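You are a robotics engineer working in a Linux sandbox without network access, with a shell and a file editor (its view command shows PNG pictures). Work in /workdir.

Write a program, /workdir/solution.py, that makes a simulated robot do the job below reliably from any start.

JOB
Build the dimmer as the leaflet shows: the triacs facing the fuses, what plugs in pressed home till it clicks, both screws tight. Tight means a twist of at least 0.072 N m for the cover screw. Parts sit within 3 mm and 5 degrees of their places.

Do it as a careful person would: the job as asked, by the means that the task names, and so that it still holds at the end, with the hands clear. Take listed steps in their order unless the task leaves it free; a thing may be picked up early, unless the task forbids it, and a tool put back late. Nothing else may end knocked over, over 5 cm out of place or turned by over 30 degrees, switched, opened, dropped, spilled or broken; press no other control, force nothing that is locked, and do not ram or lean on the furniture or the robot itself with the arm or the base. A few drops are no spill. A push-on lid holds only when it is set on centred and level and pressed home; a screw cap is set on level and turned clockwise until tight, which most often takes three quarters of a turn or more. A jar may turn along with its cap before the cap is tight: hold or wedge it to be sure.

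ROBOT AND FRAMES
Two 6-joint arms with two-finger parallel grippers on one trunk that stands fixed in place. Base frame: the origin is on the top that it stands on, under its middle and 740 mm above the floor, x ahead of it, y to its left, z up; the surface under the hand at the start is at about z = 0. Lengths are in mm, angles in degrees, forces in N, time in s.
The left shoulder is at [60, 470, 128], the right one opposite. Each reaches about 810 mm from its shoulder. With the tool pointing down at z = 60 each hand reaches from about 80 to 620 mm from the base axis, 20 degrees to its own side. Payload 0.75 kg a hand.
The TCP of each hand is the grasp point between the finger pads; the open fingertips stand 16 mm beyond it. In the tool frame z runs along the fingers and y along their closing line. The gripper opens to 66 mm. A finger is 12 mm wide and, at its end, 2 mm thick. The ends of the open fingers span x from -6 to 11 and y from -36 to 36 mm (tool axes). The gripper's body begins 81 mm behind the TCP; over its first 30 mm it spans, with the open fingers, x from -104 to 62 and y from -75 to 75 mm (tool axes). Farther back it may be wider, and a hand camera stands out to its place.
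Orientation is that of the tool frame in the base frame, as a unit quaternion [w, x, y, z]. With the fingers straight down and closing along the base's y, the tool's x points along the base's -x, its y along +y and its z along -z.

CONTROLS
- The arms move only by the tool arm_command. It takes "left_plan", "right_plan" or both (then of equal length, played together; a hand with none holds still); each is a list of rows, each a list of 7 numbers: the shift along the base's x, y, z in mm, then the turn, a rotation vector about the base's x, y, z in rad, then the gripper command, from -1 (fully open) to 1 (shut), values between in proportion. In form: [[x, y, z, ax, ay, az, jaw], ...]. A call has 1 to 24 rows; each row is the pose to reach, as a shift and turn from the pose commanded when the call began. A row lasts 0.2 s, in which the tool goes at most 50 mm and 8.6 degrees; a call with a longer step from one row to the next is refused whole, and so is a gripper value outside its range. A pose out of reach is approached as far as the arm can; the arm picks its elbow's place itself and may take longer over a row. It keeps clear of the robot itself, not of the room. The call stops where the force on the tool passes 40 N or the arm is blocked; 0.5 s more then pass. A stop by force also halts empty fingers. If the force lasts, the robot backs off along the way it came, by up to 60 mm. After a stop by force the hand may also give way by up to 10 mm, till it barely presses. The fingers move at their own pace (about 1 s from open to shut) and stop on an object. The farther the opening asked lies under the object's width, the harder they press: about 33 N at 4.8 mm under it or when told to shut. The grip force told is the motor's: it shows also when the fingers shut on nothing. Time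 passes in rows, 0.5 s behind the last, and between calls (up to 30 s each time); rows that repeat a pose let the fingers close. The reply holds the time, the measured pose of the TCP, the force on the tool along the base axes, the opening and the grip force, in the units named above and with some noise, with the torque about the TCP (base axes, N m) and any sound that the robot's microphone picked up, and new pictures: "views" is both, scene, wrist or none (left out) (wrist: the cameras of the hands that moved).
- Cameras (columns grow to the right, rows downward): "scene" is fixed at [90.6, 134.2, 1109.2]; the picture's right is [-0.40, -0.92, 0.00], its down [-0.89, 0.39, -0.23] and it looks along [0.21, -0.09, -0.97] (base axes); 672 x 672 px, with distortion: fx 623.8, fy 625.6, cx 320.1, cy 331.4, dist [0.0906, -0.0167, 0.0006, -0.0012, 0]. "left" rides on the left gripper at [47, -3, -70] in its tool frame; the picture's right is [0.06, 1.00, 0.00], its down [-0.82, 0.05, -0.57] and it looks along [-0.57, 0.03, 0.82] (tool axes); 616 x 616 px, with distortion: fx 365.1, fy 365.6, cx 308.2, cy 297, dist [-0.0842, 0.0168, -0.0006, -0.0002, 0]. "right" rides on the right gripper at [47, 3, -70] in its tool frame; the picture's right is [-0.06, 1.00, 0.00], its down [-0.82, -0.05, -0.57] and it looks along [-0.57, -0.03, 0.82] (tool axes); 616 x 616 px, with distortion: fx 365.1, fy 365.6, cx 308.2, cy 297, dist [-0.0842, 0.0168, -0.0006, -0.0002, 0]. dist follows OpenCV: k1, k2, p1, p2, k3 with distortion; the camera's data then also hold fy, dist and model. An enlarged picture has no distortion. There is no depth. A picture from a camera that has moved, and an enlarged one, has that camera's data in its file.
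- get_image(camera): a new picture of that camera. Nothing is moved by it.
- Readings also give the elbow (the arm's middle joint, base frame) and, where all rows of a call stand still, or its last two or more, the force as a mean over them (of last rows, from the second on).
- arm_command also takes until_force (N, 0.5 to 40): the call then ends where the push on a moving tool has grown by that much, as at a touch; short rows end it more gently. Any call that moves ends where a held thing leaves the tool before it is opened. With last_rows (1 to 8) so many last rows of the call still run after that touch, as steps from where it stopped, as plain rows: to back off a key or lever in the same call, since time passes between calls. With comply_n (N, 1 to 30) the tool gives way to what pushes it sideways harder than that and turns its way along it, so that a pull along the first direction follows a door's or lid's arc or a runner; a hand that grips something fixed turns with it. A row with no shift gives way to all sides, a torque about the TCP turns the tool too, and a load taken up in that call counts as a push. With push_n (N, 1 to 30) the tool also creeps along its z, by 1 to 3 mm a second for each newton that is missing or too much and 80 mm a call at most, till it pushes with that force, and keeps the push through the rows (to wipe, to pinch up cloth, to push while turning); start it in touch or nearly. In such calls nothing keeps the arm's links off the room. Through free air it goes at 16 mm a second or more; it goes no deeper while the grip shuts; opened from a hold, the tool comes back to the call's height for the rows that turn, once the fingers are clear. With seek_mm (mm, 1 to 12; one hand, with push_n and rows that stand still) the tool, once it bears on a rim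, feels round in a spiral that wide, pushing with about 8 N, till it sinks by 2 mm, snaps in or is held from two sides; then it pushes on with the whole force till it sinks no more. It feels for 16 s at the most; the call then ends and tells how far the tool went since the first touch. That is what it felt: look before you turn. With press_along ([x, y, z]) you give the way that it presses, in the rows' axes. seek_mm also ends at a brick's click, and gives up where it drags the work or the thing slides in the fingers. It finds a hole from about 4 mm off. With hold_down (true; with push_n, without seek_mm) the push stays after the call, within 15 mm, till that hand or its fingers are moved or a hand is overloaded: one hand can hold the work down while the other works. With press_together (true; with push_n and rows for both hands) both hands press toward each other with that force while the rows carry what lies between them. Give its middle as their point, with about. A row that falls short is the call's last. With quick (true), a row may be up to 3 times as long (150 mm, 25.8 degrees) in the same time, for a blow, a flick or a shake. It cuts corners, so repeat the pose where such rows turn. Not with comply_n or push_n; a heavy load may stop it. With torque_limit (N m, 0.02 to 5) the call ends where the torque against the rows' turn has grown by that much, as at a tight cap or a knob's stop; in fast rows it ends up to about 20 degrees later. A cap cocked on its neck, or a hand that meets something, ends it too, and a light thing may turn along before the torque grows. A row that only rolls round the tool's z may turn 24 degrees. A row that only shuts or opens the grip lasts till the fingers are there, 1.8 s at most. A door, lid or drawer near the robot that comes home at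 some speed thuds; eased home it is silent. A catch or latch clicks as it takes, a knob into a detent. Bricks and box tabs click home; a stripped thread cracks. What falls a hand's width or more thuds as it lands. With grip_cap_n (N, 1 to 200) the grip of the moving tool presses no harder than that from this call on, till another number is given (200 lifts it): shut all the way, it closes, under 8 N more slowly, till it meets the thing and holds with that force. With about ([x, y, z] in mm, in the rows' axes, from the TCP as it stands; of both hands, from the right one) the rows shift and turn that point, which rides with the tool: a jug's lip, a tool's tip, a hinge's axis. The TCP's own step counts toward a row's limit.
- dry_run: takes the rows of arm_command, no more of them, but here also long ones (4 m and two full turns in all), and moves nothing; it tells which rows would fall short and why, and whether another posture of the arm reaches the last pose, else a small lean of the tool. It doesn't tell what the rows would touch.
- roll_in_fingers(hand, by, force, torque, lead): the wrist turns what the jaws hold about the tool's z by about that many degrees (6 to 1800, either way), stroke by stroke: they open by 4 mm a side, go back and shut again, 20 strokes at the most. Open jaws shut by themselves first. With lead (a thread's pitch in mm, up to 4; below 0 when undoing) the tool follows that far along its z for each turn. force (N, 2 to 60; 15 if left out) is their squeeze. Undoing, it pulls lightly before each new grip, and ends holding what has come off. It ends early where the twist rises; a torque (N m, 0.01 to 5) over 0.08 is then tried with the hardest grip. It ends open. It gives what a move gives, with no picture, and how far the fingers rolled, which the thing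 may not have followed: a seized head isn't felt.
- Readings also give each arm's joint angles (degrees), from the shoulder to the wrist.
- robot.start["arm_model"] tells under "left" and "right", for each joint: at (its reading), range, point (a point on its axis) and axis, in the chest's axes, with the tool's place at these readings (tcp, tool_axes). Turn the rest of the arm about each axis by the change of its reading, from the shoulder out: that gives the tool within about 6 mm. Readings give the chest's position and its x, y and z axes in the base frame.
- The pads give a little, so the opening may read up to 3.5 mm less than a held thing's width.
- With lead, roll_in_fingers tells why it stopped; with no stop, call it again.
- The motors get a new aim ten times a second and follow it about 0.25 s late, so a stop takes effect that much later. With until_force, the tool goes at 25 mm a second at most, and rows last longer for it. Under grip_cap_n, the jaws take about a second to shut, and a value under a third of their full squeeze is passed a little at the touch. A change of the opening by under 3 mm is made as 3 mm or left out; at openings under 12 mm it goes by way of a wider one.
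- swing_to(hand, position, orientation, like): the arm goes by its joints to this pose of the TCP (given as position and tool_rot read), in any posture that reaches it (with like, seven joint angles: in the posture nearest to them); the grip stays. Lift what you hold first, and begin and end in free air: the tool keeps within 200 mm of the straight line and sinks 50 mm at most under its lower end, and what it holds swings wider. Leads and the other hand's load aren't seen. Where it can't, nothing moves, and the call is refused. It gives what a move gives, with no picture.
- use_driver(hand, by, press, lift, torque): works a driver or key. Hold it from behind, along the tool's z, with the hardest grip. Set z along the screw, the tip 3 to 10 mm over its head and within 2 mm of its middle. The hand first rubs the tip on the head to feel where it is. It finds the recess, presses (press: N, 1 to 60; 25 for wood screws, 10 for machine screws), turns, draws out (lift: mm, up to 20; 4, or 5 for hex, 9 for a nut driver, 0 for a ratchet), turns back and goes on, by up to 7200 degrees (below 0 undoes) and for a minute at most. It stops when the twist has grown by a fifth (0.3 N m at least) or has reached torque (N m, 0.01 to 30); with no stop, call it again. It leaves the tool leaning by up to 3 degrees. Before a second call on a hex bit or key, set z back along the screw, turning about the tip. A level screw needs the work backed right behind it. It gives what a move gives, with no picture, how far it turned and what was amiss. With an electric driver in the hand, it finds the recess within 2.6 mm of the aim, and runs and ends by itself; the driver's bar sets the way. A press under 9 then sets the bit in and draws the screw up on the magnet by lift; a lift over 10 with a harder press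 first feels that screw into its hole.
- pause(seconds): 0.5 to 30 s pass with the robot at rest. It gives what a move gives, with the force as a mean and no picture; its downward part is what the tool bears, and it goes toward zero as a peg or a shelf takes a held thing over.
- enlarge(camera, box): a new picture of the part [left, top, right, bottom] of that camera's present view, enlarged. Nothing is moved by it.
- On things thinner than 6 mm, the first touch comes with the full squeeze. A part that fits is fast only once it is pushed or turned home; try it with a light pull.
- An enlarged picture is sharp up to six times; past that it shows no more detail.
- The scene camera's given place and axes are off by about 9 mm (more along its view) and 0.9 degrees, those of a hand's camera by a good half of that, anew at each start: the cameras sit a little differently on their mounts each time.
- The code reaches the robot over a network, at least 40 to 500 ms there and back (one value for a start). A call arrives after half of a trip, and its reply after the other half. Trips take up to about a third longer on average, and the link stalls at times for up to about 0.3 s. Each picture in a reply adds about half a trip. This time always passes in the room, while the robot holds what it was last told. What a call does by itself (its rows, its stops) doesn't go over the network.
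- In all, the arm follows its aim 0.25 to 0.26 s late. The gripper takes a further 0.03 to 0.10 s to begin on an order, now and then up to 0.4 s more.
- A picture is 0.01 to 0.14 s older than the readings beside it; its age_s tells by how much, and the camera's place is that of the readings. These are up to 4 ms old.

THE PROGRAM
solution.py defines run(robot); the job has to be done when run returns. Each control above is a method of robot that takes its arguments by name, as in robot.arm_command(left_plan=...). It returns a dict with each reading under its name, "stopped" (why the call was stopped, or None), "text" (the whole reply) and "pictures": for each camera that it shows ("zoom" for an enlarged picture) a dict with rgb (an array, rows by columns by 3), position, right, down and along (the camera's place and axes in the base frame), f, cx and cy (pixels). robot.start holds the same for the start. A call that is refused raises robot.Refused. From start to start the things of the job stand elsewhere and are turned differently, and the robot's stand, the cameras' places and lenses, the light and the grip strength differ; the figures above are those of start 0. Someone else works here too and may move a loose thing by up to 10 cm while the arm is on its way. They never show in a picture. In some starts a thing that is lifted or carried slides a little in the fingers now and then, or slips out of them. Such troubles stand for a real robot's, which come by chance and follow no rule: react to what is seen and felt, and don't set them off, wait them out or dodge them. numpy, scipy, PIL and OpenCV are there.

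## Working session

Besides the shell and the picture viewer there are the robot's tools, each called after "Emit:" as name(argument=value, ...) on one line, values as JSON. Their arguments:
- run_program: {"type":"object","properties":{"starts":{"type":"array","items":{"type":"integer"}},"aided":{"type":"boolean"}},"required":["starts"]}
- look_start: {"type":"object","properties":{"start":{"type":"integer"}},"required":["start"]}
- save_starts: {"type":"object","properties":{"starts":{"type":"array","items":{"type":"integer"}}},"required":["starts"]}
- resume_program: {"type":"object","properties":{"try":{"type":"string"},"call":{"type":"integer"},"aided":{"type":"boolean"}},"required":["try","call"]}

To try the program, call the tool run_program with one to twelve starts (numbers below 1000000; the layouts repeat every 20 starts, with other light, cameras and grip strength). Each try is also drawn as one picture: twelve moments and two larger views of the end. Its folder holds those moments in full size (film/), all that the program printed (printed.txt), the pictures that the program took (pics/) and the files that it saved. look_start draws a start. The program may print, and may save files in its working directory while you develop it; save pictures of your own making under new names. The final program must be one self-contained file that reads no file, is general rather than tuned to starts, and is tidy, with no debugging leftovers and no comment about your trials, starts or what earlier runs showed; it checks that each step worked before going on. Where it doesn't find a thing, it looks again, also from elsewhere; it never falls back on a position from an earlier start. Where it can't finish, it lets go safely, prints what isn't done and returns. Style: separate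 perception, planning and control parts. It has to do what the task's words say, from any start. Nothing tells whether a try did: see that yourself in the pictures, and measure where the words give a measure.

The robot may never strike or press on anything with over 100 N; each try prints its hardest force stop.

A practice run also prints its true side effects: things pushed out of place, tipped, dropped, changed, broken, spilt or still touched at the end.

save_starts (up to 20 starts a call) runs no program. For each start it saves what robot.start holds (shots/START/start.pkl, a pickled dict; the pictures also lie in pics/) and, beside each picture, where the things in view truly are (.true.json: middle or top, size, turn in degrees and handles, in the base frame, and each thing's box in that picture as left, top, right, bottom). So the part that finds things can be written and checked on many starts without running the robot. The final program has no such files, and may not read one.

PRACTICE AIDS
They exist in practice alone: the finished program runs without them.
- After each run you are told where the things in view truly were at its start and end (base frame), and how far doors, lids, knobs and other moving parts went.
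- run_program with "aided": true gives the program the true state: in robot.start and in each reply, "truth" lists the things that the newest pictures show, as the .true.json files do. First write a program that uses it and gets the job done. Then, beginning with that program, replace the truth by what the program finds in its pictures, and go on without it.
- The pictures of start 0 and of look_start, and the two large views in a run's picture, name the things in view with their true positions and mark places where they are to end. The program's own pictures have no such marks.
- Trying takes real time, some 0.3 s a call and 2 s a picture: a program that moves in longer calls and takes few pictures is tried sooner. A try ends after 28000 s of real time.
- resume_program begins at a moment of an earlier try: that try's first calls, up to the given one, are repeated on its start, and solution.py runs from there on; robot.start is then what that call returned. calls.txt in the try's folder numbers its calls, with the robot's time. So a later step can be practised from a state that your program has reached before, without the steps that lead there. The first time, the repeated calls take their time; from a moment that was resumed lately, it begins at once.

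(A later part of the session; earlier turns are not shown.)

```bash
cd /workdir && cat src/e_* src/f_*
```

```text
# ======================================================================================
# Perception, part 1: pictures, and the pose of a known shape from its edges
# ======================================================================================

WARMTH = np.array([1.0, 0.0, -1.0], np.float32)


def tone(rgb):
    """Logarithmic colour, in which a step at an edge depends little on exposure and colour cast."""
    return np.log(np.asarray(rgb, np.float32) + 18.0)


class View:
    """A picture with its lens, the best known pose of its camera (x right, y down, z ahead) and the fingers in it."""

    def __init__(self, picture):
        self.rgb, self.fingers = np.ascontiguousarray(picture["rgb"]), []
        self.focal = np.array([picture["f"], picture.get("fy", picture["f"])], float)
        self.centre = np.array([picture["cx"], picture["cy"]], float) - 0.5
        self.dist = np.array(picture.get("dist", np.zeros(5)), float)
        axes = np.array([picture["right"], picture["down"], picture["along"]], float).T
        self.pose = frame(Rotation.from_matrix(axes).as_matrix(), picture["position"])
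        self.size = np.array(self.rgb.shape[1::-1])
        self._tones = {}

    def remade(self, rgb, focal, centre):
        """A view from the same camera with other pixels."""
        view = copy.copy(self)
        view.rgb, view.focal, view.centre, view._tones = rgb, focal, centre, {}
        view.size = np.array(rgb.shape[1::-1])
        return view

    def around(self, point, radius, detail=6.0):
        """The part of the view within a radius of a point, with at most `detail` pixels to the mm."""
        middle, half = self.project(point), radius * self.scale(point) * 1.3 + 8
        low = np.clip(middle - half, 0, self.size - 8).astype(int)
        high = np.clip(middle + half, low + 8, self.size).astype(int)
        rgb = self.rgb[low[1]:high[1], low[0]:high[0]]
        size = np.maximum(((high - low) * min(1.0, detail / self.scale(point))).round().astype(int), 4)
        shrink = size / (high - low)
        return self.remade(cv2.resize(rgb, size, interpolation=cv2.INTER_AREA), self.focal * shrink,
                           (self.centre - low + 0.5) * shrink - 0.5)

    def smoothed(self, blur):
        if -blur not in self._tones:
            self._tones[-blur] = cv2.GaussianBlur(np.float32(self.rgb), (0, 0), blur)
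        return self._tones[-blur]

    def tones(self, blur):
        if blur not in self._tones:
            self._tones[blur] = cv2.GaussianBlur(tone(self.rgb), (0, 0), blur)
        return self._tones[blur]

    def project(self, points):
        local = apply(inverse(self.pose), points)
        plane = np.clip(local[..., :2] / np.maximum(local[..., 2:], 1.0), -2.0, 2.0)
        x, y = plane[..., 0], plane[..., 1]
        k1, k2, p1, p2, k3 = self.dist
        r2 = np.minimum(x * x + y * y, 1.6)
        gain = 1 + r2 * (k1 + r2 * (k2 + r2 * k3))
        bent = np.stack([x * gain + 2 * p1 * x * y + p2 * (r2 + 2 * x * x),
                         y * gain + p1 * (r2 + 2 * y * y) + 2 * p2 * x * y], -1)
        return bent * self.focal + self.centre

    def rays(self, pixels):
        plane = (np.asarray(pixels, float).reshape(-1, 1, 2) - self.centre) / self.focal
        if self.dist.any():
            plane = cv2.undistortPoints(plane, np.eye(3), self.dist)
        rays = np.c_[plane[:, 0], np.ones(len(plane))] @ self.pose[:3, :3].T
        return rays / np.linalg.norm(rays, axis=1, keepdims=True)

    def on_level(self, pixels, z):
        """Where the rays through the pixels meet the level plane at height z."""
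        rays = self.rays(pixels)
        return self.pose[:3, 3] + rays * ((z - self.pose[2, 3]) / np.minimum(rays[:, 2:], -1e-3))

    def contains(self, pixels, margin=0.0):
        return ((pixels >= margin) & (pixels <= self.size - 1 - margin)).all(-1)

    def scale(self, point):
        """Pixels per mm at a point."""
        return self.focal[0] / max(apply(inverse(self.pose), point)[2], 10.0)


def sample(image, pixels):
    """Bilinear samples of an image at an array of pixel positions with two leading axes."""
    pixels = pixels.astype(np.float32)
    return cv2.remap(image, pixels[..., 0], pixels[..., 1], cv2.INTER_LINEAR, borderMode=cv2.BORDER_REPLICATE)


class Outline:
    """Points on the visible edges of a shape, each with the colour step that is expected across it."""

    def __init__(self, view, solids, pose, others=(), spacing=4.0, limit=900, faintest=0.2):
        edges, eye = solids.edges, apply(inverse(pose), view.pose[:3, 3])
        sight = eye - (edges[:, :3] + edges[:, 3:6]) / 2
        front_a, front_b = (edges[:, 6:9] * sight).sum(1) > 0, (edges[:, 9:12] * sight).sum(1) > 0
        edges = edges[(front_a != front_b) | (front_a & (edges[:, 12] > 0))]
        ends = view.project(apply(pose, edges[:, :6].reshape(-1, 2, 3)))
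        lengths = np.minimum(np.linalg.norm(ends[:, 1] - ends[:, 0], axis=1), 1500.0)
        totals = np.r_[0.0, np.cumsum(lengths)]
        marks = np.arange(spacing / 2, totals[-1], max(spacing, totals[-1] / (4 * limit)))
        which = np.searchsorted(totals, marks, side="right") - 1
        share = ((marks - totals[which]) / lengths[which])[:, None]
        self.edges, self.ways = which, edges[which, 3:6] - edges[which, :3]
        self.points = edges[which, :3] + share * self.ways
        self.ways /= np.linalg.norm(self.ways, axis=1, keepdims=True)
        self.steps, self.shiny = np.zeros_like(self.points), np.zeros(len(self.points), bool)
        self._keep(view.contains(view.project(apply(pose, self.points)), 4))
        if len(self.points):
            self._expect(view, solids, pose, others, faintest)
        if len(self.points) > limit:
            self._keep(np.linspace(0, len(self.points) - 1, limit).astype(int))

    def _keep(self, which):
        self.points, self.edges, self.ways = self.points[which], self.edges[which], self.ways[which]
        self.steps, self.shiny = self.steps[which], self.shiny[which]

    def _expect(self, view, solids, pose, others, faintest):
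        pixels, normals = self.seen(view, pose)
        rays = view.rays(np.vstack([pixels - 0.7 * normals, pixels + 0.7 * normals]))
        depth, colour, shiny, owner = cast(view.pose[:3, 3], rays, [(solids, pose), *others])
        depth, colour, owner = depth.reshape(2, -1), tone(colour).reshape(2, -1, 3), owner.reshape(2, -1)
        distance = np.linalg.norm(apply(pose, self.points) - view.pose[:3, 3], axis=1)
        slack = 0.6 + 3.0 * distance / view.focal[0]
        open_to, own = depth > distance - slack, (owner == 0) & (np.abs(depth - distance) < slack + 2.5)
        visible = own.any(0) & open_to.any(0) & (open_to | own).all(0)
        self.steps, shiny = colour[1] - colour[0], shiny.reshape(2, -1)
        self.shiny, size = shiny.any(0), np.linalg.norm(self.steps, axis=1)
        self._keep(visible & ((shiny[0] != shiny[1]) | (size >= faintest)))

    def seen(self, view, pose):
        """Pixel positions of the points and the edges' normals in the picture."""
        pixels = view.project(apply(pose, self.points))
        along = view.project(apply(pose, self.points + 0.1 * self.ways)) - pixels
        along /= np.linalg.norm(along, axis=1, keepdims=True) + 1e-12
        return pixels, along[:, ::-1] * (-1, 1)

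    def agreement(self, changes):
        """How far measured colour changes (points along the last axis but one) go the expected way."""
        size = np.linalg.norm(self.steps, axis=1) + 1e-9
        along, power = (changes * (self.steps / size[:, None])).sum(-1), (changes ** 2).sum(-1)
        across = np.sqrt(np.maximum(power - along ** 2, 0.0))
        warming = (changes @ WARMTH) * np.clip(8 * (self.steps @ WARMTH), -2.0, 2.0)
        return np.where(self.shiny, 0.4 * np.sqrt(power) + warming, (along - 0.5 * across) / np.clip(size, 0.4, 1.0))

    def scores(self, view, poses, width):
        """Rates trial poses by the colour steps found within `width` pixels of the edges."""
        _, normals = self.seen(view, poses[len(poses) // 2])
        pixels = view.project(np.einsum("kij,nj->kni", poses[:, :3, :3], self.points) + poses[:, None, :3, 3])
        image = view.tones(max(0.7, round(0.6 * width, 1)))
        changes = sample(image, pixels + width * normals) - sample(image, pixels - width * normals)
        return np.clip(self.agreement(changes), 0.0, 0.6).mean(1) / 0.6

    def match(self, view, pose, reach):
        """For each point, the offset along its normal to the likeliest edge, and whether there is one."""
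        pixels, normals = self.seen(view, pose)
        offsets = np.arange(-reach - 1.5, reach + 1.51, 0.5)
        image, tangents = view.smoothed(0.7), normals[:, ::-1] * (1, -1)
        line = pixels + offsets[:, None, None] * normals
        profile = sum(sample(image, line + t * tangents) for t in (-1.2, 0.0, 1.2)) / 3
        strength = self.agreement((profile[4:] - profile[:-4]) / (0.5 * (profile.min(0) + profile.max(0)) + 18.0))
        offsets, middle = offsets[3:-3], strength[1:-1]
        peaks = (middle >= strength[:-2]) & (middle > strength[2:]) & (middle > 0.09)
        merit = np.where(peaks, np.minimum(middle, 0.7) * np.exp(-0.5 * (offsets[:, None] / (0.7 * reach)) ** 2), 0.0)
        best, column = merit.argmax(0), np.arange(len(pixels))
        before, at, after = strength[best, column], middle[best, column], strength[best + 2, column]
        fraction = np.clip(0.5 * (after - before) / np.maximum(2 * at - before - after, 1e-6), -0.5, 0.5)
        return pixels, normals, offsets[best] + 0.5 * fraction, merit.max(0) > 0


class Fit:
    """A measured pose: `quality` is the share of edge points found, `information` its inverse covariance."""

    def __init__(self, pose, quality=0.0, count=0, information=None):
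        self.pose, self.quality, self.count, self.information = pose, quality, count, information


def fit_edges(view, solids, pose, sigma, others=(), reach=6.0, basis=None):
    """Refines a pose on the picture's edges; sigma is its spread along and about the axes of a basis (else the base's)."""
    prior, within = pose, inverse(shift(*pose[:3, 3]) if basis is None else basis) @ pose
    axes = np.kron(np.eye(2), within[:3, :3])
    axes[:3, 3:] = np.cross(within[:3, 3], within[:3, :3].T).T
    stiffness = axes.T @ np.diag(1 / np.asarray(sigma) ** 2) @ axes
    nudges = [from_twist(row) for row in np.diag([0.01] * 3 + [1e-4] * 3)]
    result = Fit(pose)
    for stage in (reach, max(2.5, reach / 2), 2.0):
        outline = Outline(view, solids, pose, others)
        if len(outline.points) < 8:
            return Fit(pose)
        for _ in range(2):
            pixels, normals, offsets, found = outline.match(view, pose, stage)
            slopes = np.stack([((view.project(apply(pose @ nudge, outline.points)) - pixels) * normals).sum(1)
                               for nudge in nudges], 1) / ([0.01] * 3 + [1e-4] * 3)
            pull = stiffness @ to_twist(inverse(pose) @ prior)
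            trust = min(1.0, 60.0 / max(found.sum(), 1)) / math.hypot(0.5, 0.2 * view.scale(pose[:3, 3])) ** 2
            step = np.zeros(6)
            for width in np.linspace(stage, max(0.6, stage / 4), 6):
                weights = trust * found / (1 + ((offsets - slopes @ step) / width) ** 2) ** 2
                information = slopes.T @ (slopes * weights[:, None])
                step = np.linalg.solve(information + stiffness, slopes.T @ (weights * offsets) + pull)
            pose = pose @ from_twist(step)
            good = found & (np.abs(offsets - slopes @ step) < 1.2)
            result = Fit(pose, good.mean(), int(good.sum()), information)
    return result


def search_edges(view, solids, pose, trials, width, others=()):
    """The best of some trial poses near a pose, judged by the edges that show at that pose."""
    outline = Outline(view, solids, pose, others, limit=300)
    if len(outline.points) < 8:
        return pose, 0.0
    trials = np.array(trials)
    scores = np.concatenate([outline.scores(view, part, width)
                             for part in np.array_split(trials, 1 + len(trials) // 1500)])
    return trials[scores.argmax()], float(scores.max())


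def slides(pose, axes, reach, step):
    """Trial poses on a square grid along two directions."""
    ticks = np.arange(-round(reach / step), round(reach / step) + 1) * step
    return [moved(pose, a * axes[0] + b * axes[1]) for a in ticks for b in ticks]

# ======================================================================================
# Perception, part 2: finding things on the table
# ======================================================================================

WORK_AREA = np.array([[-20.0, -380.0], [660.0, 640.0]])


def balanced(view):
    """The view with its colour cast and uneven light taken out, judged by the table top."""
    shrink = min(1.0, 0.25 / view.scale(view.on_level(view.size / 2, 0.0)[0]))
    tones = tone(cv2.resize(view.rgb, None, fx=shrink, fy=shrink, interpolation=cv2.INTER_AREA))
    light, hue = tones.mean(2), np.dstack([tones @ WARMTH, tones @ (-0.5, 1.0, -0.5)])
    plausible = (light > 4.1) & (np.abs(hue - (-0.22, 0.02)) < (0.2, 0.07)).all(2)
    if plausible.mean() < 0.03:
        return view
    edges = [np.arange(-0.45, 0.0, 0.01), np.arange(-0.06, 0.1, 0.01)]
    votes = cv2.GaussianBlur(np.histogram2d(*hue[plausible].T, edges)[0], (0, 0), 2.0)
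    usual = np.array([edge[k] for edge, k in zip(edges, np.unravel_index(votes.argmax(), votes.shape))])
    expected, table = usual, np.median(tones[plausible], axis=0)
    for _ in range(4):
        bare = (plausible & (np.abs(hue - expected) < (0.05, 0.03)).all(2) & (light > table.mean(-1) - 0.25))
        weight = cv2.GaussianBlur(bare.astype(np.float32), (0, 0), 12)[..., None] + 1e-3
        table = (cv2.GaussianBlur(tones * bare[..., None], (0, 0), 12) + 1e-3 * table) / weight
        expected = np.dstack([table @ WARMTH, table @ (-0.5, 1.0, -0.5)])
    gain = cv2.resize(np.float32(TABLE / (np.exp(table) - 18.0)), view.size)
    return view.remade(cv2.multiply(view.rgb, gain, dtype=cv2.CV_8U), view.focal, view.centre)


def mismatch(rgb, colour, dimmest=0.45, brightest=1.35):
    """How unlike a colour the pixels are, allowing for light and shade."""
    colour, ones = np.asarray(colour, np.float32), np.ones(3, np.float32)
    gain = np.float32(np.clip((rgb @ ones) / (colour @ ones), dimmest, brightest))
    return np.sqrt((tone(rgb) - tone(colour * gain[..., None])) ** 2 @ ones)


def shows(rgb, colour, shiny=False):
    """Which pixels of a balanced picture show this colour rather than the table."""
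    dark = np.sum(colour, axis=-1) < 110
    vivid = np.minimum(np.ptp(tone(colour), axis=-1) / 0.8, 1.0)
    dimmest = np.where(dark, 0.0, np.where(shiny, 0.25, 0.5 - 0.15 * vivid))
    unlike = mismatch(rgb, colour, dimmest, np.where(dark | shiny, 2.0, 1.5))
    return unlike < np.minimum(0.17 + 0.13 * vivid, mismatch(rgb, TABLE, 0.35) + 0.1 * dark)


def coverage(view, kind, pose, others):
    """How well a thing's colours fill its outline at a pose, with bare table around it (0 to 1)."""
    pixels = view.project(apply(pose, kind.corners))
    low, high = pixels.min(0), pixels.max(0)
    rim = min(norm(high - low) / 7, 8 * view.scale(pose[:3, 3]))
    grid = np.stack(np.meshgrid(*np.linspace(low - rim, high + rim, 36).T), -1)
    _, colour, shiny, owner = cast(view.pose[:3, 3], view.rays(grid), [(kind.solids, pose), *others])
    seen, framed = sample(view.rgb, grid).reshape(-1, 3), view.contains(grid).ravel()
    own, bare = (owner == 0) & framed, (owner < 0) & framed
    spilt = (mismatch(seen[bare], TABLE, 0.3) > 0.13).sum()
    return shows(seen[own], colour[own], shiny[own]).sum() / max(own.sum() + 0.6 * spilt, 120)


def exposure(view, kind, pose, others):
    """The share of a thing that is within the picture and not hidden."""
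    eye, points = view.pose[:3, 3], apply(pose, kind.skin[::len(kind.skin) // 40 + 1])
    framed = view.contains(view.project(points), 3) & (apply(inverse(view.pose), points)[:, 2] > 0)
    if not framed.any():
        return 0.0
    distance = np.linalg.norm(points[framed] - eye, axis=1)
    return (cast(eye, (points[framed] - eye) / distance[:, None], others)[0] > distance - 3).sum() / len(points)


def colour_spots(view, colour, breadth):
    """Rays to the middles of the patches of a colour that have about a breadth, and how well each matches it."""
    small = view.around(view.on_level(view.size / 2, 0.0)[0], 1e4, 24.0 / breadth)
    mask = np.uint8(shows(small.rgb, colour, colour == STEEL))
    for shape, pose in view.fingers:
        for solid in shape:
            cv2.fillConvexPoly(mask, cv2.convexHull(np.int32(small.project(apply(pose, solid.points)))), 0)
    mask = cv2.morphologyEx(mask, cv2.MORPH_OPEN, np.ones((3, 3), np.uint8))
    mask = cv2.morphologyEx(mask, cv2.MORPH_CLOSE, cv2.getStructuringElement(cv2.MORPH_ELLIPSE, (9, 9)))
    _, _, stats, middles = cv2.connectedComponentsWithStats(mask)
    scales = np.array([small.scale(point) for point in small.on_level(middles, 0.0)])
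    match = 1 - np.abs(np.log2(np.sqrt(stats[:, cv2.CC_STAT_AREA]) / (scales * breadth)))
    match[0] = 0.0
    return small.rays(middles)[match > 0], match[match > 0]


RESTING = spread((6, 6, 0.1), (0.15, 0.15, 10))


def swung(poses, angles):
    return [frame(rot_z(angle)[:3, :3] @ pose[:3, :3], pose[:3, 3]) for pose in poses for angle in angles]


def track(view, kind, guess, others, reach, swing=6.0, sigma=RESTING, drop=0.0):
    """Measures a resting thing that is within `reach` mm of a guess (and `drop` mm in height)."""
    view = view.around(guess[:3, 3], kind.radius + reach)
    pose, step, scale = guess, reach / 4, view.scale(guess[:3, 3])
    if kind.turns == 0 and abs(guess[2, 2]) > 0.9:
        swing, sigma = 0.0, np.r_[sigma[:5], 1e-3]
    while True:
        trials = swung(slides(pose, np.eye(3), 4 * step, step), np.unique(np.linspace(-swing, swing, 5)))
        trials = [moved(trial, height * UP) for trial in trials for height in np.unique(np.linspace(-drop, drop, 3))]
        pose, _ = search_edges(view, kind.solids, pose, trials, max(1.5, 0.8 * step * scale), others)
        if step * scale < 3.0:
            return fit_edges(view, kind.solids, pose, sigma, others, 4.0)
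        step, swing, drop = step / 3, swing / 2, drop / 2


def track_held(view, kind, guess, others, basis):
    """Measures a thing between the fingers, whose pads lie at a basis; it takes clear signs to believe that it slid."""
    view = view.around(guess[:3, 3], kind.radius + 12)
    best = fit_edges(view, kind.solids, guess, spread((0.6, 0.3, 0.6), (1.0, 1.5, 1.0)), others, 6, basis)
    for step in (1.0, 3.0) if best.quality < 0.7 else ():
        trials = [basis @ shift(x, 0, z) @ rot_y(angle * min(3.0, 60 / kind.radius)) @ inverse(basis) @ guess
                  for x, z, angle in itertools.product(np.arange(-4, 5) * step, repeat=3)]
        pose, _ = search_edges(view, kind.solids, guess, trials, max(1.5, 0.7 * step * view.scale(guess[:3, 3])), others)
        fit = fit_edges(view, kind.solids, pose, spread((1.5, 0.4, 1.5), (1.5, 5, 1.5)), others, 4 + 2 * step, basis)
        if fit.quality > best.quality + 0.14 and fit.count > best.count:
            best = fit
    if kind.turns == 0:
        best.pose = frame(aligning(guess[:3, 2], best.pose[:3, 2])[:3, :3] @ guess[:3, :3], best.pose[:3, 3])
    return best


def recognise(view, kind, rest, key_point, spot, others):
    """The likeliest pose of a thing that lies in a given way with its key colour at a spot, and its score."""
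    step = max(1.5, kind.radius / 16)
    view = view.around(spot, 2 * kind.radius, 3.0 / step)
    upright = abs(rest[2, 2]) > 0.9
    period = 360 // kind.turns if upright and kind.turns else 1 if upright else 180 if kind.flips else 360
    rated = []
    for yaw in range(0, period, 30):
        poses = [moved(pose, (spot - apply(pose, key_point)) * (1, 1, 0))
                 for pose in swung([rest], (yaw - 10, yaw, yaw + 10))]
        trials = [trial for pose in poses for trial in slides(pose, np.eye(3), 3 * step, step)]
        pose, score = search_edges(view, kind.solids, poses[1], trials, 2.2, others)
        rated.append((score * coverage(view, kind, pose, others), pose))
    best = (0.0, rest)
    for score, pose in sorted(rated, key=lambda pair: -pair[0])[:3]:
        if score > 0.1:
            fit = track(view, kind, pose, others, 2 * step)
            best = max(best, (math.sqrt(fit.quality) * coverage(view, kind, fit.pose, others), fit.pose),
                       key=lambda pair: pair[0])
    return best


def creases(view, kind, pose, others):
    """The length (mm) of the edges within a thing's outline that a close view shows, less that of those it lacks."""
    scale = view.scale(pose[:3, 3])
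    outline = Outline(view, kind.solids, pose, others, 0.4 * scale, 4000, 0.0)
    if not len(outline.points):
        return 0.0
    pixels, normals = outline.seen(view, pose)
    beside = view.rays([pixels - 0.65 * scale * normals, pixels + 0.65 * scale * normals])
    inner = (cast(view.pose[:3, 3], beside, [(kind.solids, pose), *others])[3].reshape(2, -1) == 0).all(0)
    profiles = sample(view.tones(0.7), pixels + np.linspace(-0.6, 0.6, 13)[:, None, None] * scale * normals)
    total = 0.0
    for edge in np.unique(outline.edges[inner]):
        along = inner & (outline.edges == edge)
        if along.sum() > 7:
            steps = np.linalg.norm(np.median(profiles[3:, along] - profiles[:-3, along], axis=1), axis=1)
            strength = steps[1:-1][(steps[1:-1] >= steps[:-2]) & (steps[1:-1] >= steps[2:])].max(initial=0.0)
            total += 0.4 * along.sum() * np.clip(strength / 0.035 - 1.0, -1.0, 1.0)
    return total


def rate_twins(view, kind, pose, others):
    """Measures a resting thing in a close view as each of its look-alike poses; gives their scores and poses."""
    view = view.around(pose[:3, 3], kind.radius + 3, 9.0)
    fits = [fit_edges(view, kind.solids, pose @ twin, spread((3, 3, 2), (0.5, 0.5, 5)), others, 9.0) for twin in kind.twins]
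    return np.array([creases(view, kind, fit.pose, others) + 40 * fit.quality for fit in fits]), fits


def strange_spots(view, others, colour, height, breadth):
    """Where a colour shows that the known things don't account for: clearness, point, and the level under it."""
    eye, (rays, clearness) = view.pose[:3, 3], colour_spots(view, colour, breadth)
    depth, behind, shiny, owner = cast(eye, rays, others)
    strange = ~((owner >= 0) & (shows(behind, colour) | shiny)) & (rays[:, 2] < -0.5)
    for ray, distance, clear in zip(rays[strange], depth[strange], clearness[strange]):
        ground = eye[2] + distance * ray[2]
        for level in (0.0,) if ground <= 0 else (0.0, ground) if ground < 70 else ():
            spot = eye + ray * (level + height - eye[2]) / ray[2]
            if ((spot[:2] > WORK_AREA[0]) & (spot[:2] < WORK_AREA[1])).all():
                yield clear * -ray[2], spot, level


def suspects(sights, colour, height, breadth):
    """Spots at which several views agree on a strange colour, the clearest first, each with its best view.

    Each sight is a balanced view with the things known to be in it.
    """
    spots = [(*spot, sight) for sight in sights for spot in strange_spots(*sight, colour, height, breadth)]
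    groups = []
    for clear, spot, level, sight in sorted(spots, key=lambda entry: -entry[0]):
        near = [group for group in groups if norm(group[1] - spot) < 0.4 * breadth + 2 and abs(group[2] - level) < 2]
        if near:
            near[0][0].setdefault(id(sight), clear)
        else:
            groups.append(({id(sight): clear}, spot, level, sight))
    return [group[1:] for group in sorted(groups, key=lambda group: -sum(sorted(group[0].values())[-3:]))]


def evidence(sights, kind, pose):
    """How well the views that should show a thing at a pose do show it (0 to 1)."""
    scores, weights = [], []
    for view, others in sights:
        share = exposure(view, kind, pose, others)
        if share > 0.3:
            scores.append(coverage(view, kind, pose, others))
            weights.append(share ** 2 * view.scale(pose[:3, 3]))
    return np.dot(scores, weights) / (sum(weights) + 0.05)


def detect(sights, kind, usual=True):
    """Scores and poses of what may be further things of a kind, the likeliest spots first."""
    count = 1 if usual else None
    for colour, key_point, breadth in kind.keys[:count]:
        for spot, level, (view, others) in suspects(sights, colour, apply(kind.rests[0], key_point)[2], breadth)[:8]:
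            score, pose = max((recognise(view, kind, moved(rest, level * UP), key_point, spot, others)
                               for rest in kind.rests[:count]), key=lambda pair: pair[0])
            if score > 0.2:
                yield (score + 2 * evidence(sights, kind, pose)) / 3, pose
```

```bash
cd /workdir && cat src/g_* src/h_* src/i_*
```

```text
# ======================================================================================
# Perception, part 3: where the arm and its camera truly are
# ======================================================================================

OFFSET_SPREAD = np.array([0.6, 0.8, 0.8, 3.0, 3.0, 3.0])
MOUNT_SPREAD = spread(4.5, 0.35)


def whitener(information, floor):
    """The matrix that scales the errors of a fit to unit spread, trusting it no further than a floor."""
    covariance = np.linalg.inv(information + np.diag(spread(100, 30) ** -2)) + np.diag(floor ** 2)
    return np.linalg.cholesky(np.linalg.inv(covariance)).T


class Calibration:
    """Estimates the offsets of the joint readings, and of the camera on its mount, from pictures of fixed things."""

    def __init__(self, side, told):
        self.side, self.told = side, told
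        self.offsets, self.mount = np.zeros(6), np.eye(4)
        self.fingers, self.sightings = None, []

    def camera(self, readings):
        return forward(self.side, readings + self.offsets) @ self.mount @ self.told

    def see_fingers(self, view, tool, opening):
        """Places the camera on the gripper by a picture of the open fingers; says whether they were found."""
        shape, ticks = finger_shape(opening), np.arange(-13.5, 13.6, 1.5)
        pose, _ = search_edges(view, shape, tool, [tool @ shift(*offset) for offset in itertools.product(ticks, repeat=3)], 5)
        fit = fit_edges(view, shape, pose, MOUNT_SPREAD, reach=8)
        if fit.quality > 0.5:
            self.fingers = inverse(view.pose) @ fit.pose, whitener(fit.information, spread(0.15, 0.15))
            self.mount = inverse(self.told @ self.fingers[0])
        return fit.quality > 0.5

    def see(self, readings, view, thing, fit):
        """Takes in a sighting of a thing, and renews the estimate and the poses of the things seen so far."""
        self.sightings.append((thing, thing.pose, readings, inverse(fit.pose) @ view.pose,
                               whitener(fit.information, spread(0.2, 0.06))))
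        firsts = {thing: pose for thing, pose, *_ in reversed(self.sightings)}

        def errors(values):
            self.offsets, self.mount = values[:6] * OFFSET_SPREAD, from_twist(values[6:12] * MOUNT_SPREAD)
            for (thing, first), (x, y, yaw) in zip(firsts.items(), values[12:].reshape(-1, 3) * thing_spreads):
                thing.pose = moved(first @ rot_z(yaw), (x, y, 0))
            seen, scale = self.fingers
            return np.concatenate([values, scale @ to_twist(self.mount @ self.told @ seen),
                                   *(scale @ to_twist(camera @ inverse(self.camera(readings)) @ thing.pose)
                                     for thing, _, readings, camera, scale in self.sightings)])

        thing_spreads = np.array([(0.3, 0.3, 0.05) if self.side == "right" else (20, 20, 2)] * len(firsts))
        result = least_squares(errors, np.zeros(12 + 3 * len(firsts)), diff_step=None, x_scale=1.0)
        return errors(result.x)

# ======================================================================================
# Perception, part 4: what is known to be on the table
# ======================================================================================

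STOCK = {BASE: 1, BOARD: 1, COVER: 1, HOLDER: 1, BLOCK: 1, DRIVER: 1, FUSE: 2, CHOKE: 2, CAPACITOR: 2, RELAY: 1, TRIAC: 2,
         TERMINAL: 2, SCREW: 2, KNOB: 2}
GRID_CORNER, GRID_SIZE, CELL = np.array([-200, -720]), np.array([1000, 1480]), 4


class Thing:
    """A thing and its pose; one that is held or fitted rides on its carrier."""

    def __init__(self, kind, pose):
        self.kind, self.carrier, self.local = kind, None, pose
        self.settled = len(kind.twins) == 1

    @property
    def pose(self):
        return self.local if self.carrier is None else self.carrier.pose @ self.local

    @pose.setter
    def pose(self, pose):
        self.local = pose if self.carrier is None else inverse(self.carrier.pose) @ pose

    def ride(self, carrier):
        pose, self.carrier = self.pose, carrier
        self.pose = pose

    def overlaps(self, other):
        """Whether a good part of this thing lies inside another."""
        points = apply(inverse(other.pose) @ self.pose, 0.85 * self.kind.skin[::len(self.kind.skin) // 60 + 1])
        inside = [(points @ solid.planes[:, :3].T + solid.planes[:, 3] < 0).all(1) for solid in other.kind.solids]
        return np.any(inside, axis=0).mean() > 0.15 or norm(self.pose[:3, 3] - other.pose[:3, 3]) < 6


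class World:
    """The things recognised so far, and the cells of the table that are known to bear nothing else."""

    def __init__(self):
        self.things = []
        self.bare = np.zeros(GRID_SIZE // CELL, bool)

    def all_of(self, kind):
        return [thing for thing in self.things if thing.kind is kind]

    def missing(self, kind):
        return STOCK[kind] - len(self.all_of(kind))

    def scene(self, view, *left_out):
        """What a view should show, apart from some things."""
        return [(thing.kind.solids, thing.pose) for thing in self.things if thing not in left_out] + view.fingers

    def sights(self, views, *left_out):
        return [(view, self.scene(view, *left_out)) for view in views]

    def discover(self, views, usual=True):
        """Looks in balanced views for what is missing: large things first, as small ones may lie on them."""
        for kinds in ((BOARD, COVER, HOLDER, BLOCK, DRIVER), (FUSE, CHOKE, CAPACITOR, RELAY, TRIAC, TERMINAL, KNOB), (SCREW,)):
            found = [(score, Thing(kind, pose)) for kind in filter(self.missing, kinds)
                     for score, pose in detect(self.sights(views), kind, usual)]
            for score, thing in sorted(found, key=lambda pair: -pair[0]):
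                P('  cand', thing.kind.name, round(score, 2), thing.pose[:3, 3], self.missing(thing.kind), any(map(thing.overlaps, self.things))) #dev
                if score > 0.42 and self.missing(thing.kind) and not any(map(thing.overlaps, self.things)):
                    self.things.append(thing)

    def note_bare(self, view):
        """Marks the cells at which a balanced view shows the table or a known thing."""
        cells = np.dstack([*(np.indices(self.bare.shape) + 0.5) * CELL + GRID_CORNER[:, None, None], 0.0 * self.bare])
        eye, pixels = view.pose[:3, 3], view.project(cells)
        distance = np.linalg.norm(cells - eye, axis=-1)
        seen = view.contains(pixels, 2) & (eye[2] > 0.7 * distance) & (apply(inverse(view.pose), cells)[..., 2] > 0)
        self.bare |= seen & (mismatch(sample(view.rgb, pixels), TABLE, 0.45) < 0.13)
        seen &= ~self.bare
        scene = self.scene(view)
        owner = cast(eye, (cells[seen] - eye) / distance[seen][:, None], scene)[3]
        self.bare[seen] = (owner >= 0) & (owner < len(scene) - len(view.fingers))

    def strange_heights(self):
        """How high whatever else there is may rise, judged by its breadth; one value a mm."""
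        strange = cv2.morphologyEx(np.uint8(~self.bare), cv2.MORPH_OPEN, np.ones((2, 2), np.uint8))
        strange = cv2.morphologyEx(strange, cv2.MORPH_CLOSE, np.ones((5, 5), np.uint8))
        inside = np.minimum(cv2.distanceTransform(strange, cv2.DIST_L2, 3), 100) * CELL
        heights = np.where(inside > 0, np.minimum(6 + 1.5 * inside, 100), 0)
        return np.kron(heights, np.ones((CELL, CELL))).astype(np.float32)


# ======================================================================================
# Planning, part 1: room for the hand
# ======================================================================================

WIDEST = 66.0


class Trouble(Exception):
    """A step did not go as planned; it may be tried again."""


class Probe:
    """Points on the hand and its load, in the tool's frame; those far from the fingertips want more room."""

    FINGER = np.vstack([solid.skin(spacing) for solid, spacing in zip(finger_shape(0)[2:], (2.5, 6))])
    BODY = np.vstack([solid.skin(9) for solid in hand_shape()])

    def __init__(self, opening, load=None):
        finger = self.FINGER + (0, opening / 2, 0)
        points = np.vstack([finger, finger * (1, -1, 1), self.BODY])
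        far = 16 - points[:, 2]
        if load is not None:
            points = np.vstack([points, apply(load.local, load.kind.skin)])
            far = np.r_[far, np.zeros(len(load.kind.skin))]
        self.points, self.grades, self.lifts = points, np.searchsorted((25, 60), far), 0.5 + 0.05 * far

    def lowest(self, tool):
        return (self.points @ tool[2, :3]).min() + tool[2, 3]


class Terrain:
    """The height of everything that one arm has to keep off, grown sideways by a series of margins."""

    MARGINS = (1, 2, 4, 7, 11)

    def __init__(self, world, arm, *left_out):
        outlines = [apply(thing.pose, solid.points) for thing in world.things for solid in thing.kind.solids
                    if solid.solid and thing not in left_out]
        outlines += [solid.points for solid in arm.fixtures()]
        heights = np.zeros(GRID_SIZE, np.float32)
        for points in sorted(outlines, key=lambda points: points[:, 2].max()):
            corners = cv2.convexHull(np.int32((points[:, 1::-1] - GRID_CORNER[::-1] - 0.5) * 16))
            cv2.fillConvexPoly(heights, corners, float(points[:, 2].max()), shift=4)
        heights = np.maximum(heights, world.strange_heights())
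        self.layers = np.array([cv2.dilate(heights, cv2.getStructuringElement(cv2.MORPH_ELLIPSE, (2 * r + 1, 2 * r + 1)))
                                for r in self.MARGINS])

    def under(self, points, grades):
        cells = np.clip(points[:, :2] - GRID_CORNER, 0, GRID_SIZE - 1).astype(int)
        return self.layers[grades, cells[:, 0], cells[:, 1]]

    def clearance(self, probe, tool, extra=0):
        """How far the hand could sink at a pose; `extra` (0 to 2) asks for wider margins."""
        points = apply(tool, probe.points)
        return (points[:, 2] - probe.lifts - self.under(points, probe.grades + extra)).min()


def raised(arm, tool, rise):
    """Joint angles that lift the tool from a pose, as straight up as the arm's reach lets them."""
    outward = unit((tool[:3, 3] - SHOULDERS[arm.side]) * (1, 1, 0))
    for share in (0.0, -0.15, 0.15, -0.3, 0.3, -0.5, 0.5, -0.8, 0.8):
        higher = arm.reach(moved(tool, rise * (UP + share * outward)))
        if higher is not None:
            return higher
    return None


def tucked(arm, joints):
    """The same posture with the hand at a middle distance from the shoulder, where it can swing freely."""
    tool = forward(arm.side, joints)
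    outward = (tool[:3, 3] - SHOULDERS[arm.side]) * (1, 1, 0)
    for radius in (280, 330, 380, 430, 480):
        nearer = arm.reach(moved(tool, unit(outward) * radius - outward))
        if nearer is not None:
            return nearer
    return joints


def route(arm, terrain, probe, start, goal):
    """Waypoints in joint space: up, over and down, no higher than needed."""

    def clearances(a, b, extra):
        shares = np.linspace(0, 1, 2 + int(np.abs(b - a).max() / 2.0))
        return np.array([terrain.clearance(probe, forward(arm.side, a + (b - a) * share), extra) for share in shares])

    def hoisted(joints, level):
        tool = forward(arm.side, joints)
        return joints if probe.lowest(tool) > level else raised(arm, tool, level - probe.lowest(tool))

    def rises_freely(low, high):
        room = clearances(low, high, 0)
        return room.min() >= min(room[0], 0.0) - 0.5

    for detour, level in itertools.product((False, True), (30, 55, 80, 105, 130, 160, 200)):
        first, last = hoisted(start, level), hoisted(goal, level)
        if first is not None and last is not None:
            over = [first, tucked(arm, first), tucked(arm, last), last] if detour else [first, last]
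            if (all(clearances(a, b, 2).min() > 18 for a, b in zip(over, over[1:]))
                    and rises_freely(start, first) and rises_freely(goal, last)):
                return [*over, goal]
    raise Trouble("no free way")


def posture(side, point, out, aside, roll):
    """An orientation of the tool over a point: leaning outward and aside, and rolled about its fingers."""
    return rot_z(heading(point - SHOULDERS[side])) @ rot_x(aside) @ rot_y(-out) @ rot_z(roll) @ rot_y(180)


def viewpoints(arm, terrain, point, distance):
    """Joint angles at which the hand camera sees a point from a distance, each with its line of sight."""
    probe, found = Probe(WIDEST), []
    for angles in itertools.product((-15, 0, 15, 30, 45, 60), (-25, 0, 25), range(-150, 151, 30)):
        turn = posture(arm.side, point, *angles)
        camera = turn @ arm.calibration.mount @ arm.calibration.told
        sight = camera[:3, :3] @ unit((0, -0.25, 1))
        tool = moved(turn, point - distance * sight - camera[:3, 3])
        joints = arm.reach(tool)
        if joints is not None and terrain.clearance(probe, tool, 2) > 20:
            found.append((joints, sight))
    return found


# ======================================================================================
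# Planning, part 2: grasps, and the moves that bring a thing to its seat
# ======================================================================================

PINCH = np.array([3.6, 0.0, 11.0])
TIP_CORNERS = np.array([[-1.4, 0.0, 16.0], [8.6, 0.0, 16.0]])
LEANS = (0, -10, 10, -20, 20, -30, 30, -35, 35, -40, 40, -45, 45, -50, 50, -55)

Move = collections.namedtuple("Move", "cost arm hold opening target final")


def lean_of(tool):
    return angle_between(tool[:3, 2], -UP)


def grasps(kind, pose, steepest, aside):
    """Tool poses that pinch a resting thing across a level span, each with that span and a cost."""
    if kind.turns:
        closings = [(s * pose[:3, k], span, 8 * k) for k, span in enumerate(kind.spans) for s in SIDES
                    if span and abs(pose[2, k]) < 0.2]
    elif abs(pose[2, 2]) > 0.9:
        closings = [(rot_z(angle)[:3, 0], kind.spans[0], 0) for angle in range(0, 360, 15)]
    else:
        closings = [(s * np.cross(pose[:3, 2], UP), kind.spans[0], 0) for s in SIDES]
    floor = apply(pose, kind.corners)[:, 2].min()
    for (closing, span, cost), lean in itertools.product(closings, LEANS):
        if abs(lean) <= steepest:
            turn = rot_z(heading(closing) - 90) @ rot_y(180 - lean)
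            tool = moved(turn, apply(pose, kind.pinch) + aside * np.cross(closing, UP) - apply(turn, PINCH))
            yield moved(tool, max(0.0, floor + 1.2 - apply(tool, TIP_CORNERS)[:, 2].min()) * UP), span, cost


class Planner:
    """Chooses the next move for one thing: onto its seat if it can be, else to a better rest on the table."""

    def __init__(self, world, arms, thing):
        self.arms, self.thing, self.kind = arms, thing, thing.kind
        self.terrain = functools.cache(lambda arm, *left_out: Terrain(world, arm, *left_out))
        self.probe, self.known = functools.cache(Probe), {}

    def strain(self, arm, tool, opening, *left_out):
        """What it costs to have the open hand at a pose: nothing with room all round, infinite if it can't be."""
        key = (arm, opening, left_out, (tool.round(2) + 0.0).tobytes())
            self.known[key] = math.inf
            joints, terrain, probe = arm.reach(tool), self.terrain(arm, *left_out), self.probe(opening)
            if (joints is not None and terrain.clearance(probe, tool) > 0 and arm.reach(moved(tool, 45 * UP)) is not None
                    and terrain.clearance(probe, tool, 2) > -100 and arm.permitted(joints, probe)):
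                cramped = sum(terrain.clearance(probe, tool, extra) < 0 for extra in (1, 2))
                margins = np.minimum(joints - arm.offsets - LOWEST, HIGHEST - joints + arm.offsets)
                self.known[key] = 7 * cramped + np.maximum((5, 5, 14, 10, 14, 8) - margins, 0).sum()

    def holds(self, arm, pose, steepest, *left_out, asides=(0,)):
        """The ways to pick the thing up at a pose: cost, the thing's pose in the hand, and the opening before."""
        if self.thing.carrier is arm and not left_out:
            return [(0.0, self.thing.local, arm.opening + 14)]
        found = []
        for aside in asides:
            for tool, span, cost in grasps(self.kind, pose, steepest, aside):
                strain, opening = min((self.strain(arm, tool, span + spare, *left_out) + toll, span + spare)
                                      for spare, toll in ((14, 0), (7, 9)))
                if strain < math.inf:
                    found.append((strain + cost + 0.12 * lean_of(tool) + 2 * abs(aside), inverse(tool) @ pose, opening))
        return found

    def pairings(self, arm, holds, target, steepest, final):
        """The moves that carry the thing to a target pose, or to one that looks the same."""
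        targets = target @ np.array(self.kind.symmetries)
        slant = 0.4 if final and self.kind is FUSE else 0.07
        for cost, hold, opening in holds:
            tools = targets @ inverse(hold)
            upright = (np.abs(tools[:, 2, 1]) < slant) & (-tools[:, 2, 2] > math.cos(math.radians(steepest)))
            for alike, tool in zip(targets[upright], tools[upright]):
                strain = self.strain(arm, tool, self.kind.span(hold) + 6, self.thing)
                if strain < math.inf:
                    yield Move(cost + strain + (0.3 if final else 0.1) * lean_of(tool), arm, hold, opening, alike, final)

    def onto_seat(self, pose, seat, goal, *left_out):
        arm, steepest = self.arms[0], 55 if self.kind is SCREW else seat.steepest
        holds = self.holds(arm, pose, steepest, *left_out)
        return min(self.pairings(arm, holds, goal, seat.steepest, True), key=lambda move: move.cost, default=None)

    def spots(self, arm):
        """Free places on the table within an arm's reach, the best for the left arm first."""
        heights = self.terrain(arm, self.thing).layers[0]
        room = cv2.distanceTransform(np.uint8(heights < 0.5), cv2.DIST_L2, 3)[::20, ::20].ravel()
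        places = np.indices(heights[::20, ::20].shape).reshape(2, -1).T * 20 + GRID_CORNER
        own, left = (np.linalg.norm(places - SHOULDERS[side][:2], axis=1) for side in (arm.side, "left"))
        near = np.linalg.norm(places - self.thing.pose[:2, 3], axis=1)
        costs = 0.3 * np.maximum(75 - room, 0) + 0.08 * np.maximum(np.abs(left - 370) - 70, 0) + 0.02 * near
        usable = (room > min(self.kind.radius + 8, 66)) & (own < 650) & (near > 15)
        return sorted(zip(costs[usable], map(tuple, places[usable])))

    def promising(self, pose, seat, goal):
        """Whether the left arm could go on from a rest: onto the seat, or by tipping the thing a quarter turn."""
        if self.onto_seat(pose, seat, goal, self.thing):
            return True
        return tilt(self.kind, pose, goal) > 85 and any(
            inverse(hold)[2, 2] < -0.6 or (pose[2, 2] < -0.9 and abs(inverse(hold)[2, 2]) < 0.8)
            for _, hold, _ in self.holds(self.arms[0], pose, 55, self.thing))

    def onto_table(self, arm, rests, seat, goal):
        """The cheapest of the first few moves that leave the thing at a promising rest."""
        steepest, found = 55 if self.kind.radius < 50 else 31, []
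        holds = self.holds(arm, self.thing.pose, steepest) or self.holds(arm, self.thing.pose, steepest, asides=(-6, 6))
        terrain, tried = self.terrain(arm, self.thing), 0
        for cost, spot in self.spots(arm) if holds else ():
            for rest, yaw in itertools.product(rests, range(0, 360, 20)):
                target = shift(*spot) @ rot_z(yaw) @ rest
                if terrain.under(apply(target, self.kind.skin), 3).max() < 0.5:
                    tried += 1
                    move = min(self.pairings(arm, holds, target, steepest, False), key=lambda move: move.cost, default=None)
                    if move and self.promising(target, seat, goal):
                        found.append(move._replace(cost=move.cost + cost))
            if len(found) > 12 or tried > 1500:
                break
        return min(found, key=lambda move: move.cost, default=None)

    def next_move(self, seat, goal):
        move, now = self.onto_seat(self.thing.pose, seat, goal), tilt(self.kind, self.thing.pose, goal)
        tilts = {rest.tobytes(): round(tilt(self.kind, rest, goal) / 45) for rest in self.kind.rests}
        for level, arm in itertools.product(sorted(set(tilts.values())), self.arms):
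            if move is None and now / 45 - 2.5 < level < now / 45 + 0.5:
                move = self.onto_table(arm, [rest for rest in self.kind.rests if tilts[rest.tobytes()] == level], seat, goal)
        if move is None:
            raise Trouble(f"no way to take the {self.kind.name}")
        return move


def tilt(kind, pose, goal):
    """By how many degrees a thing has to be tipped to stand as it does at its goal."""
    return min(angle_between(pose[2, :3], (goal @ alike)[2, :3]) for alike in kind.symmetries)
```

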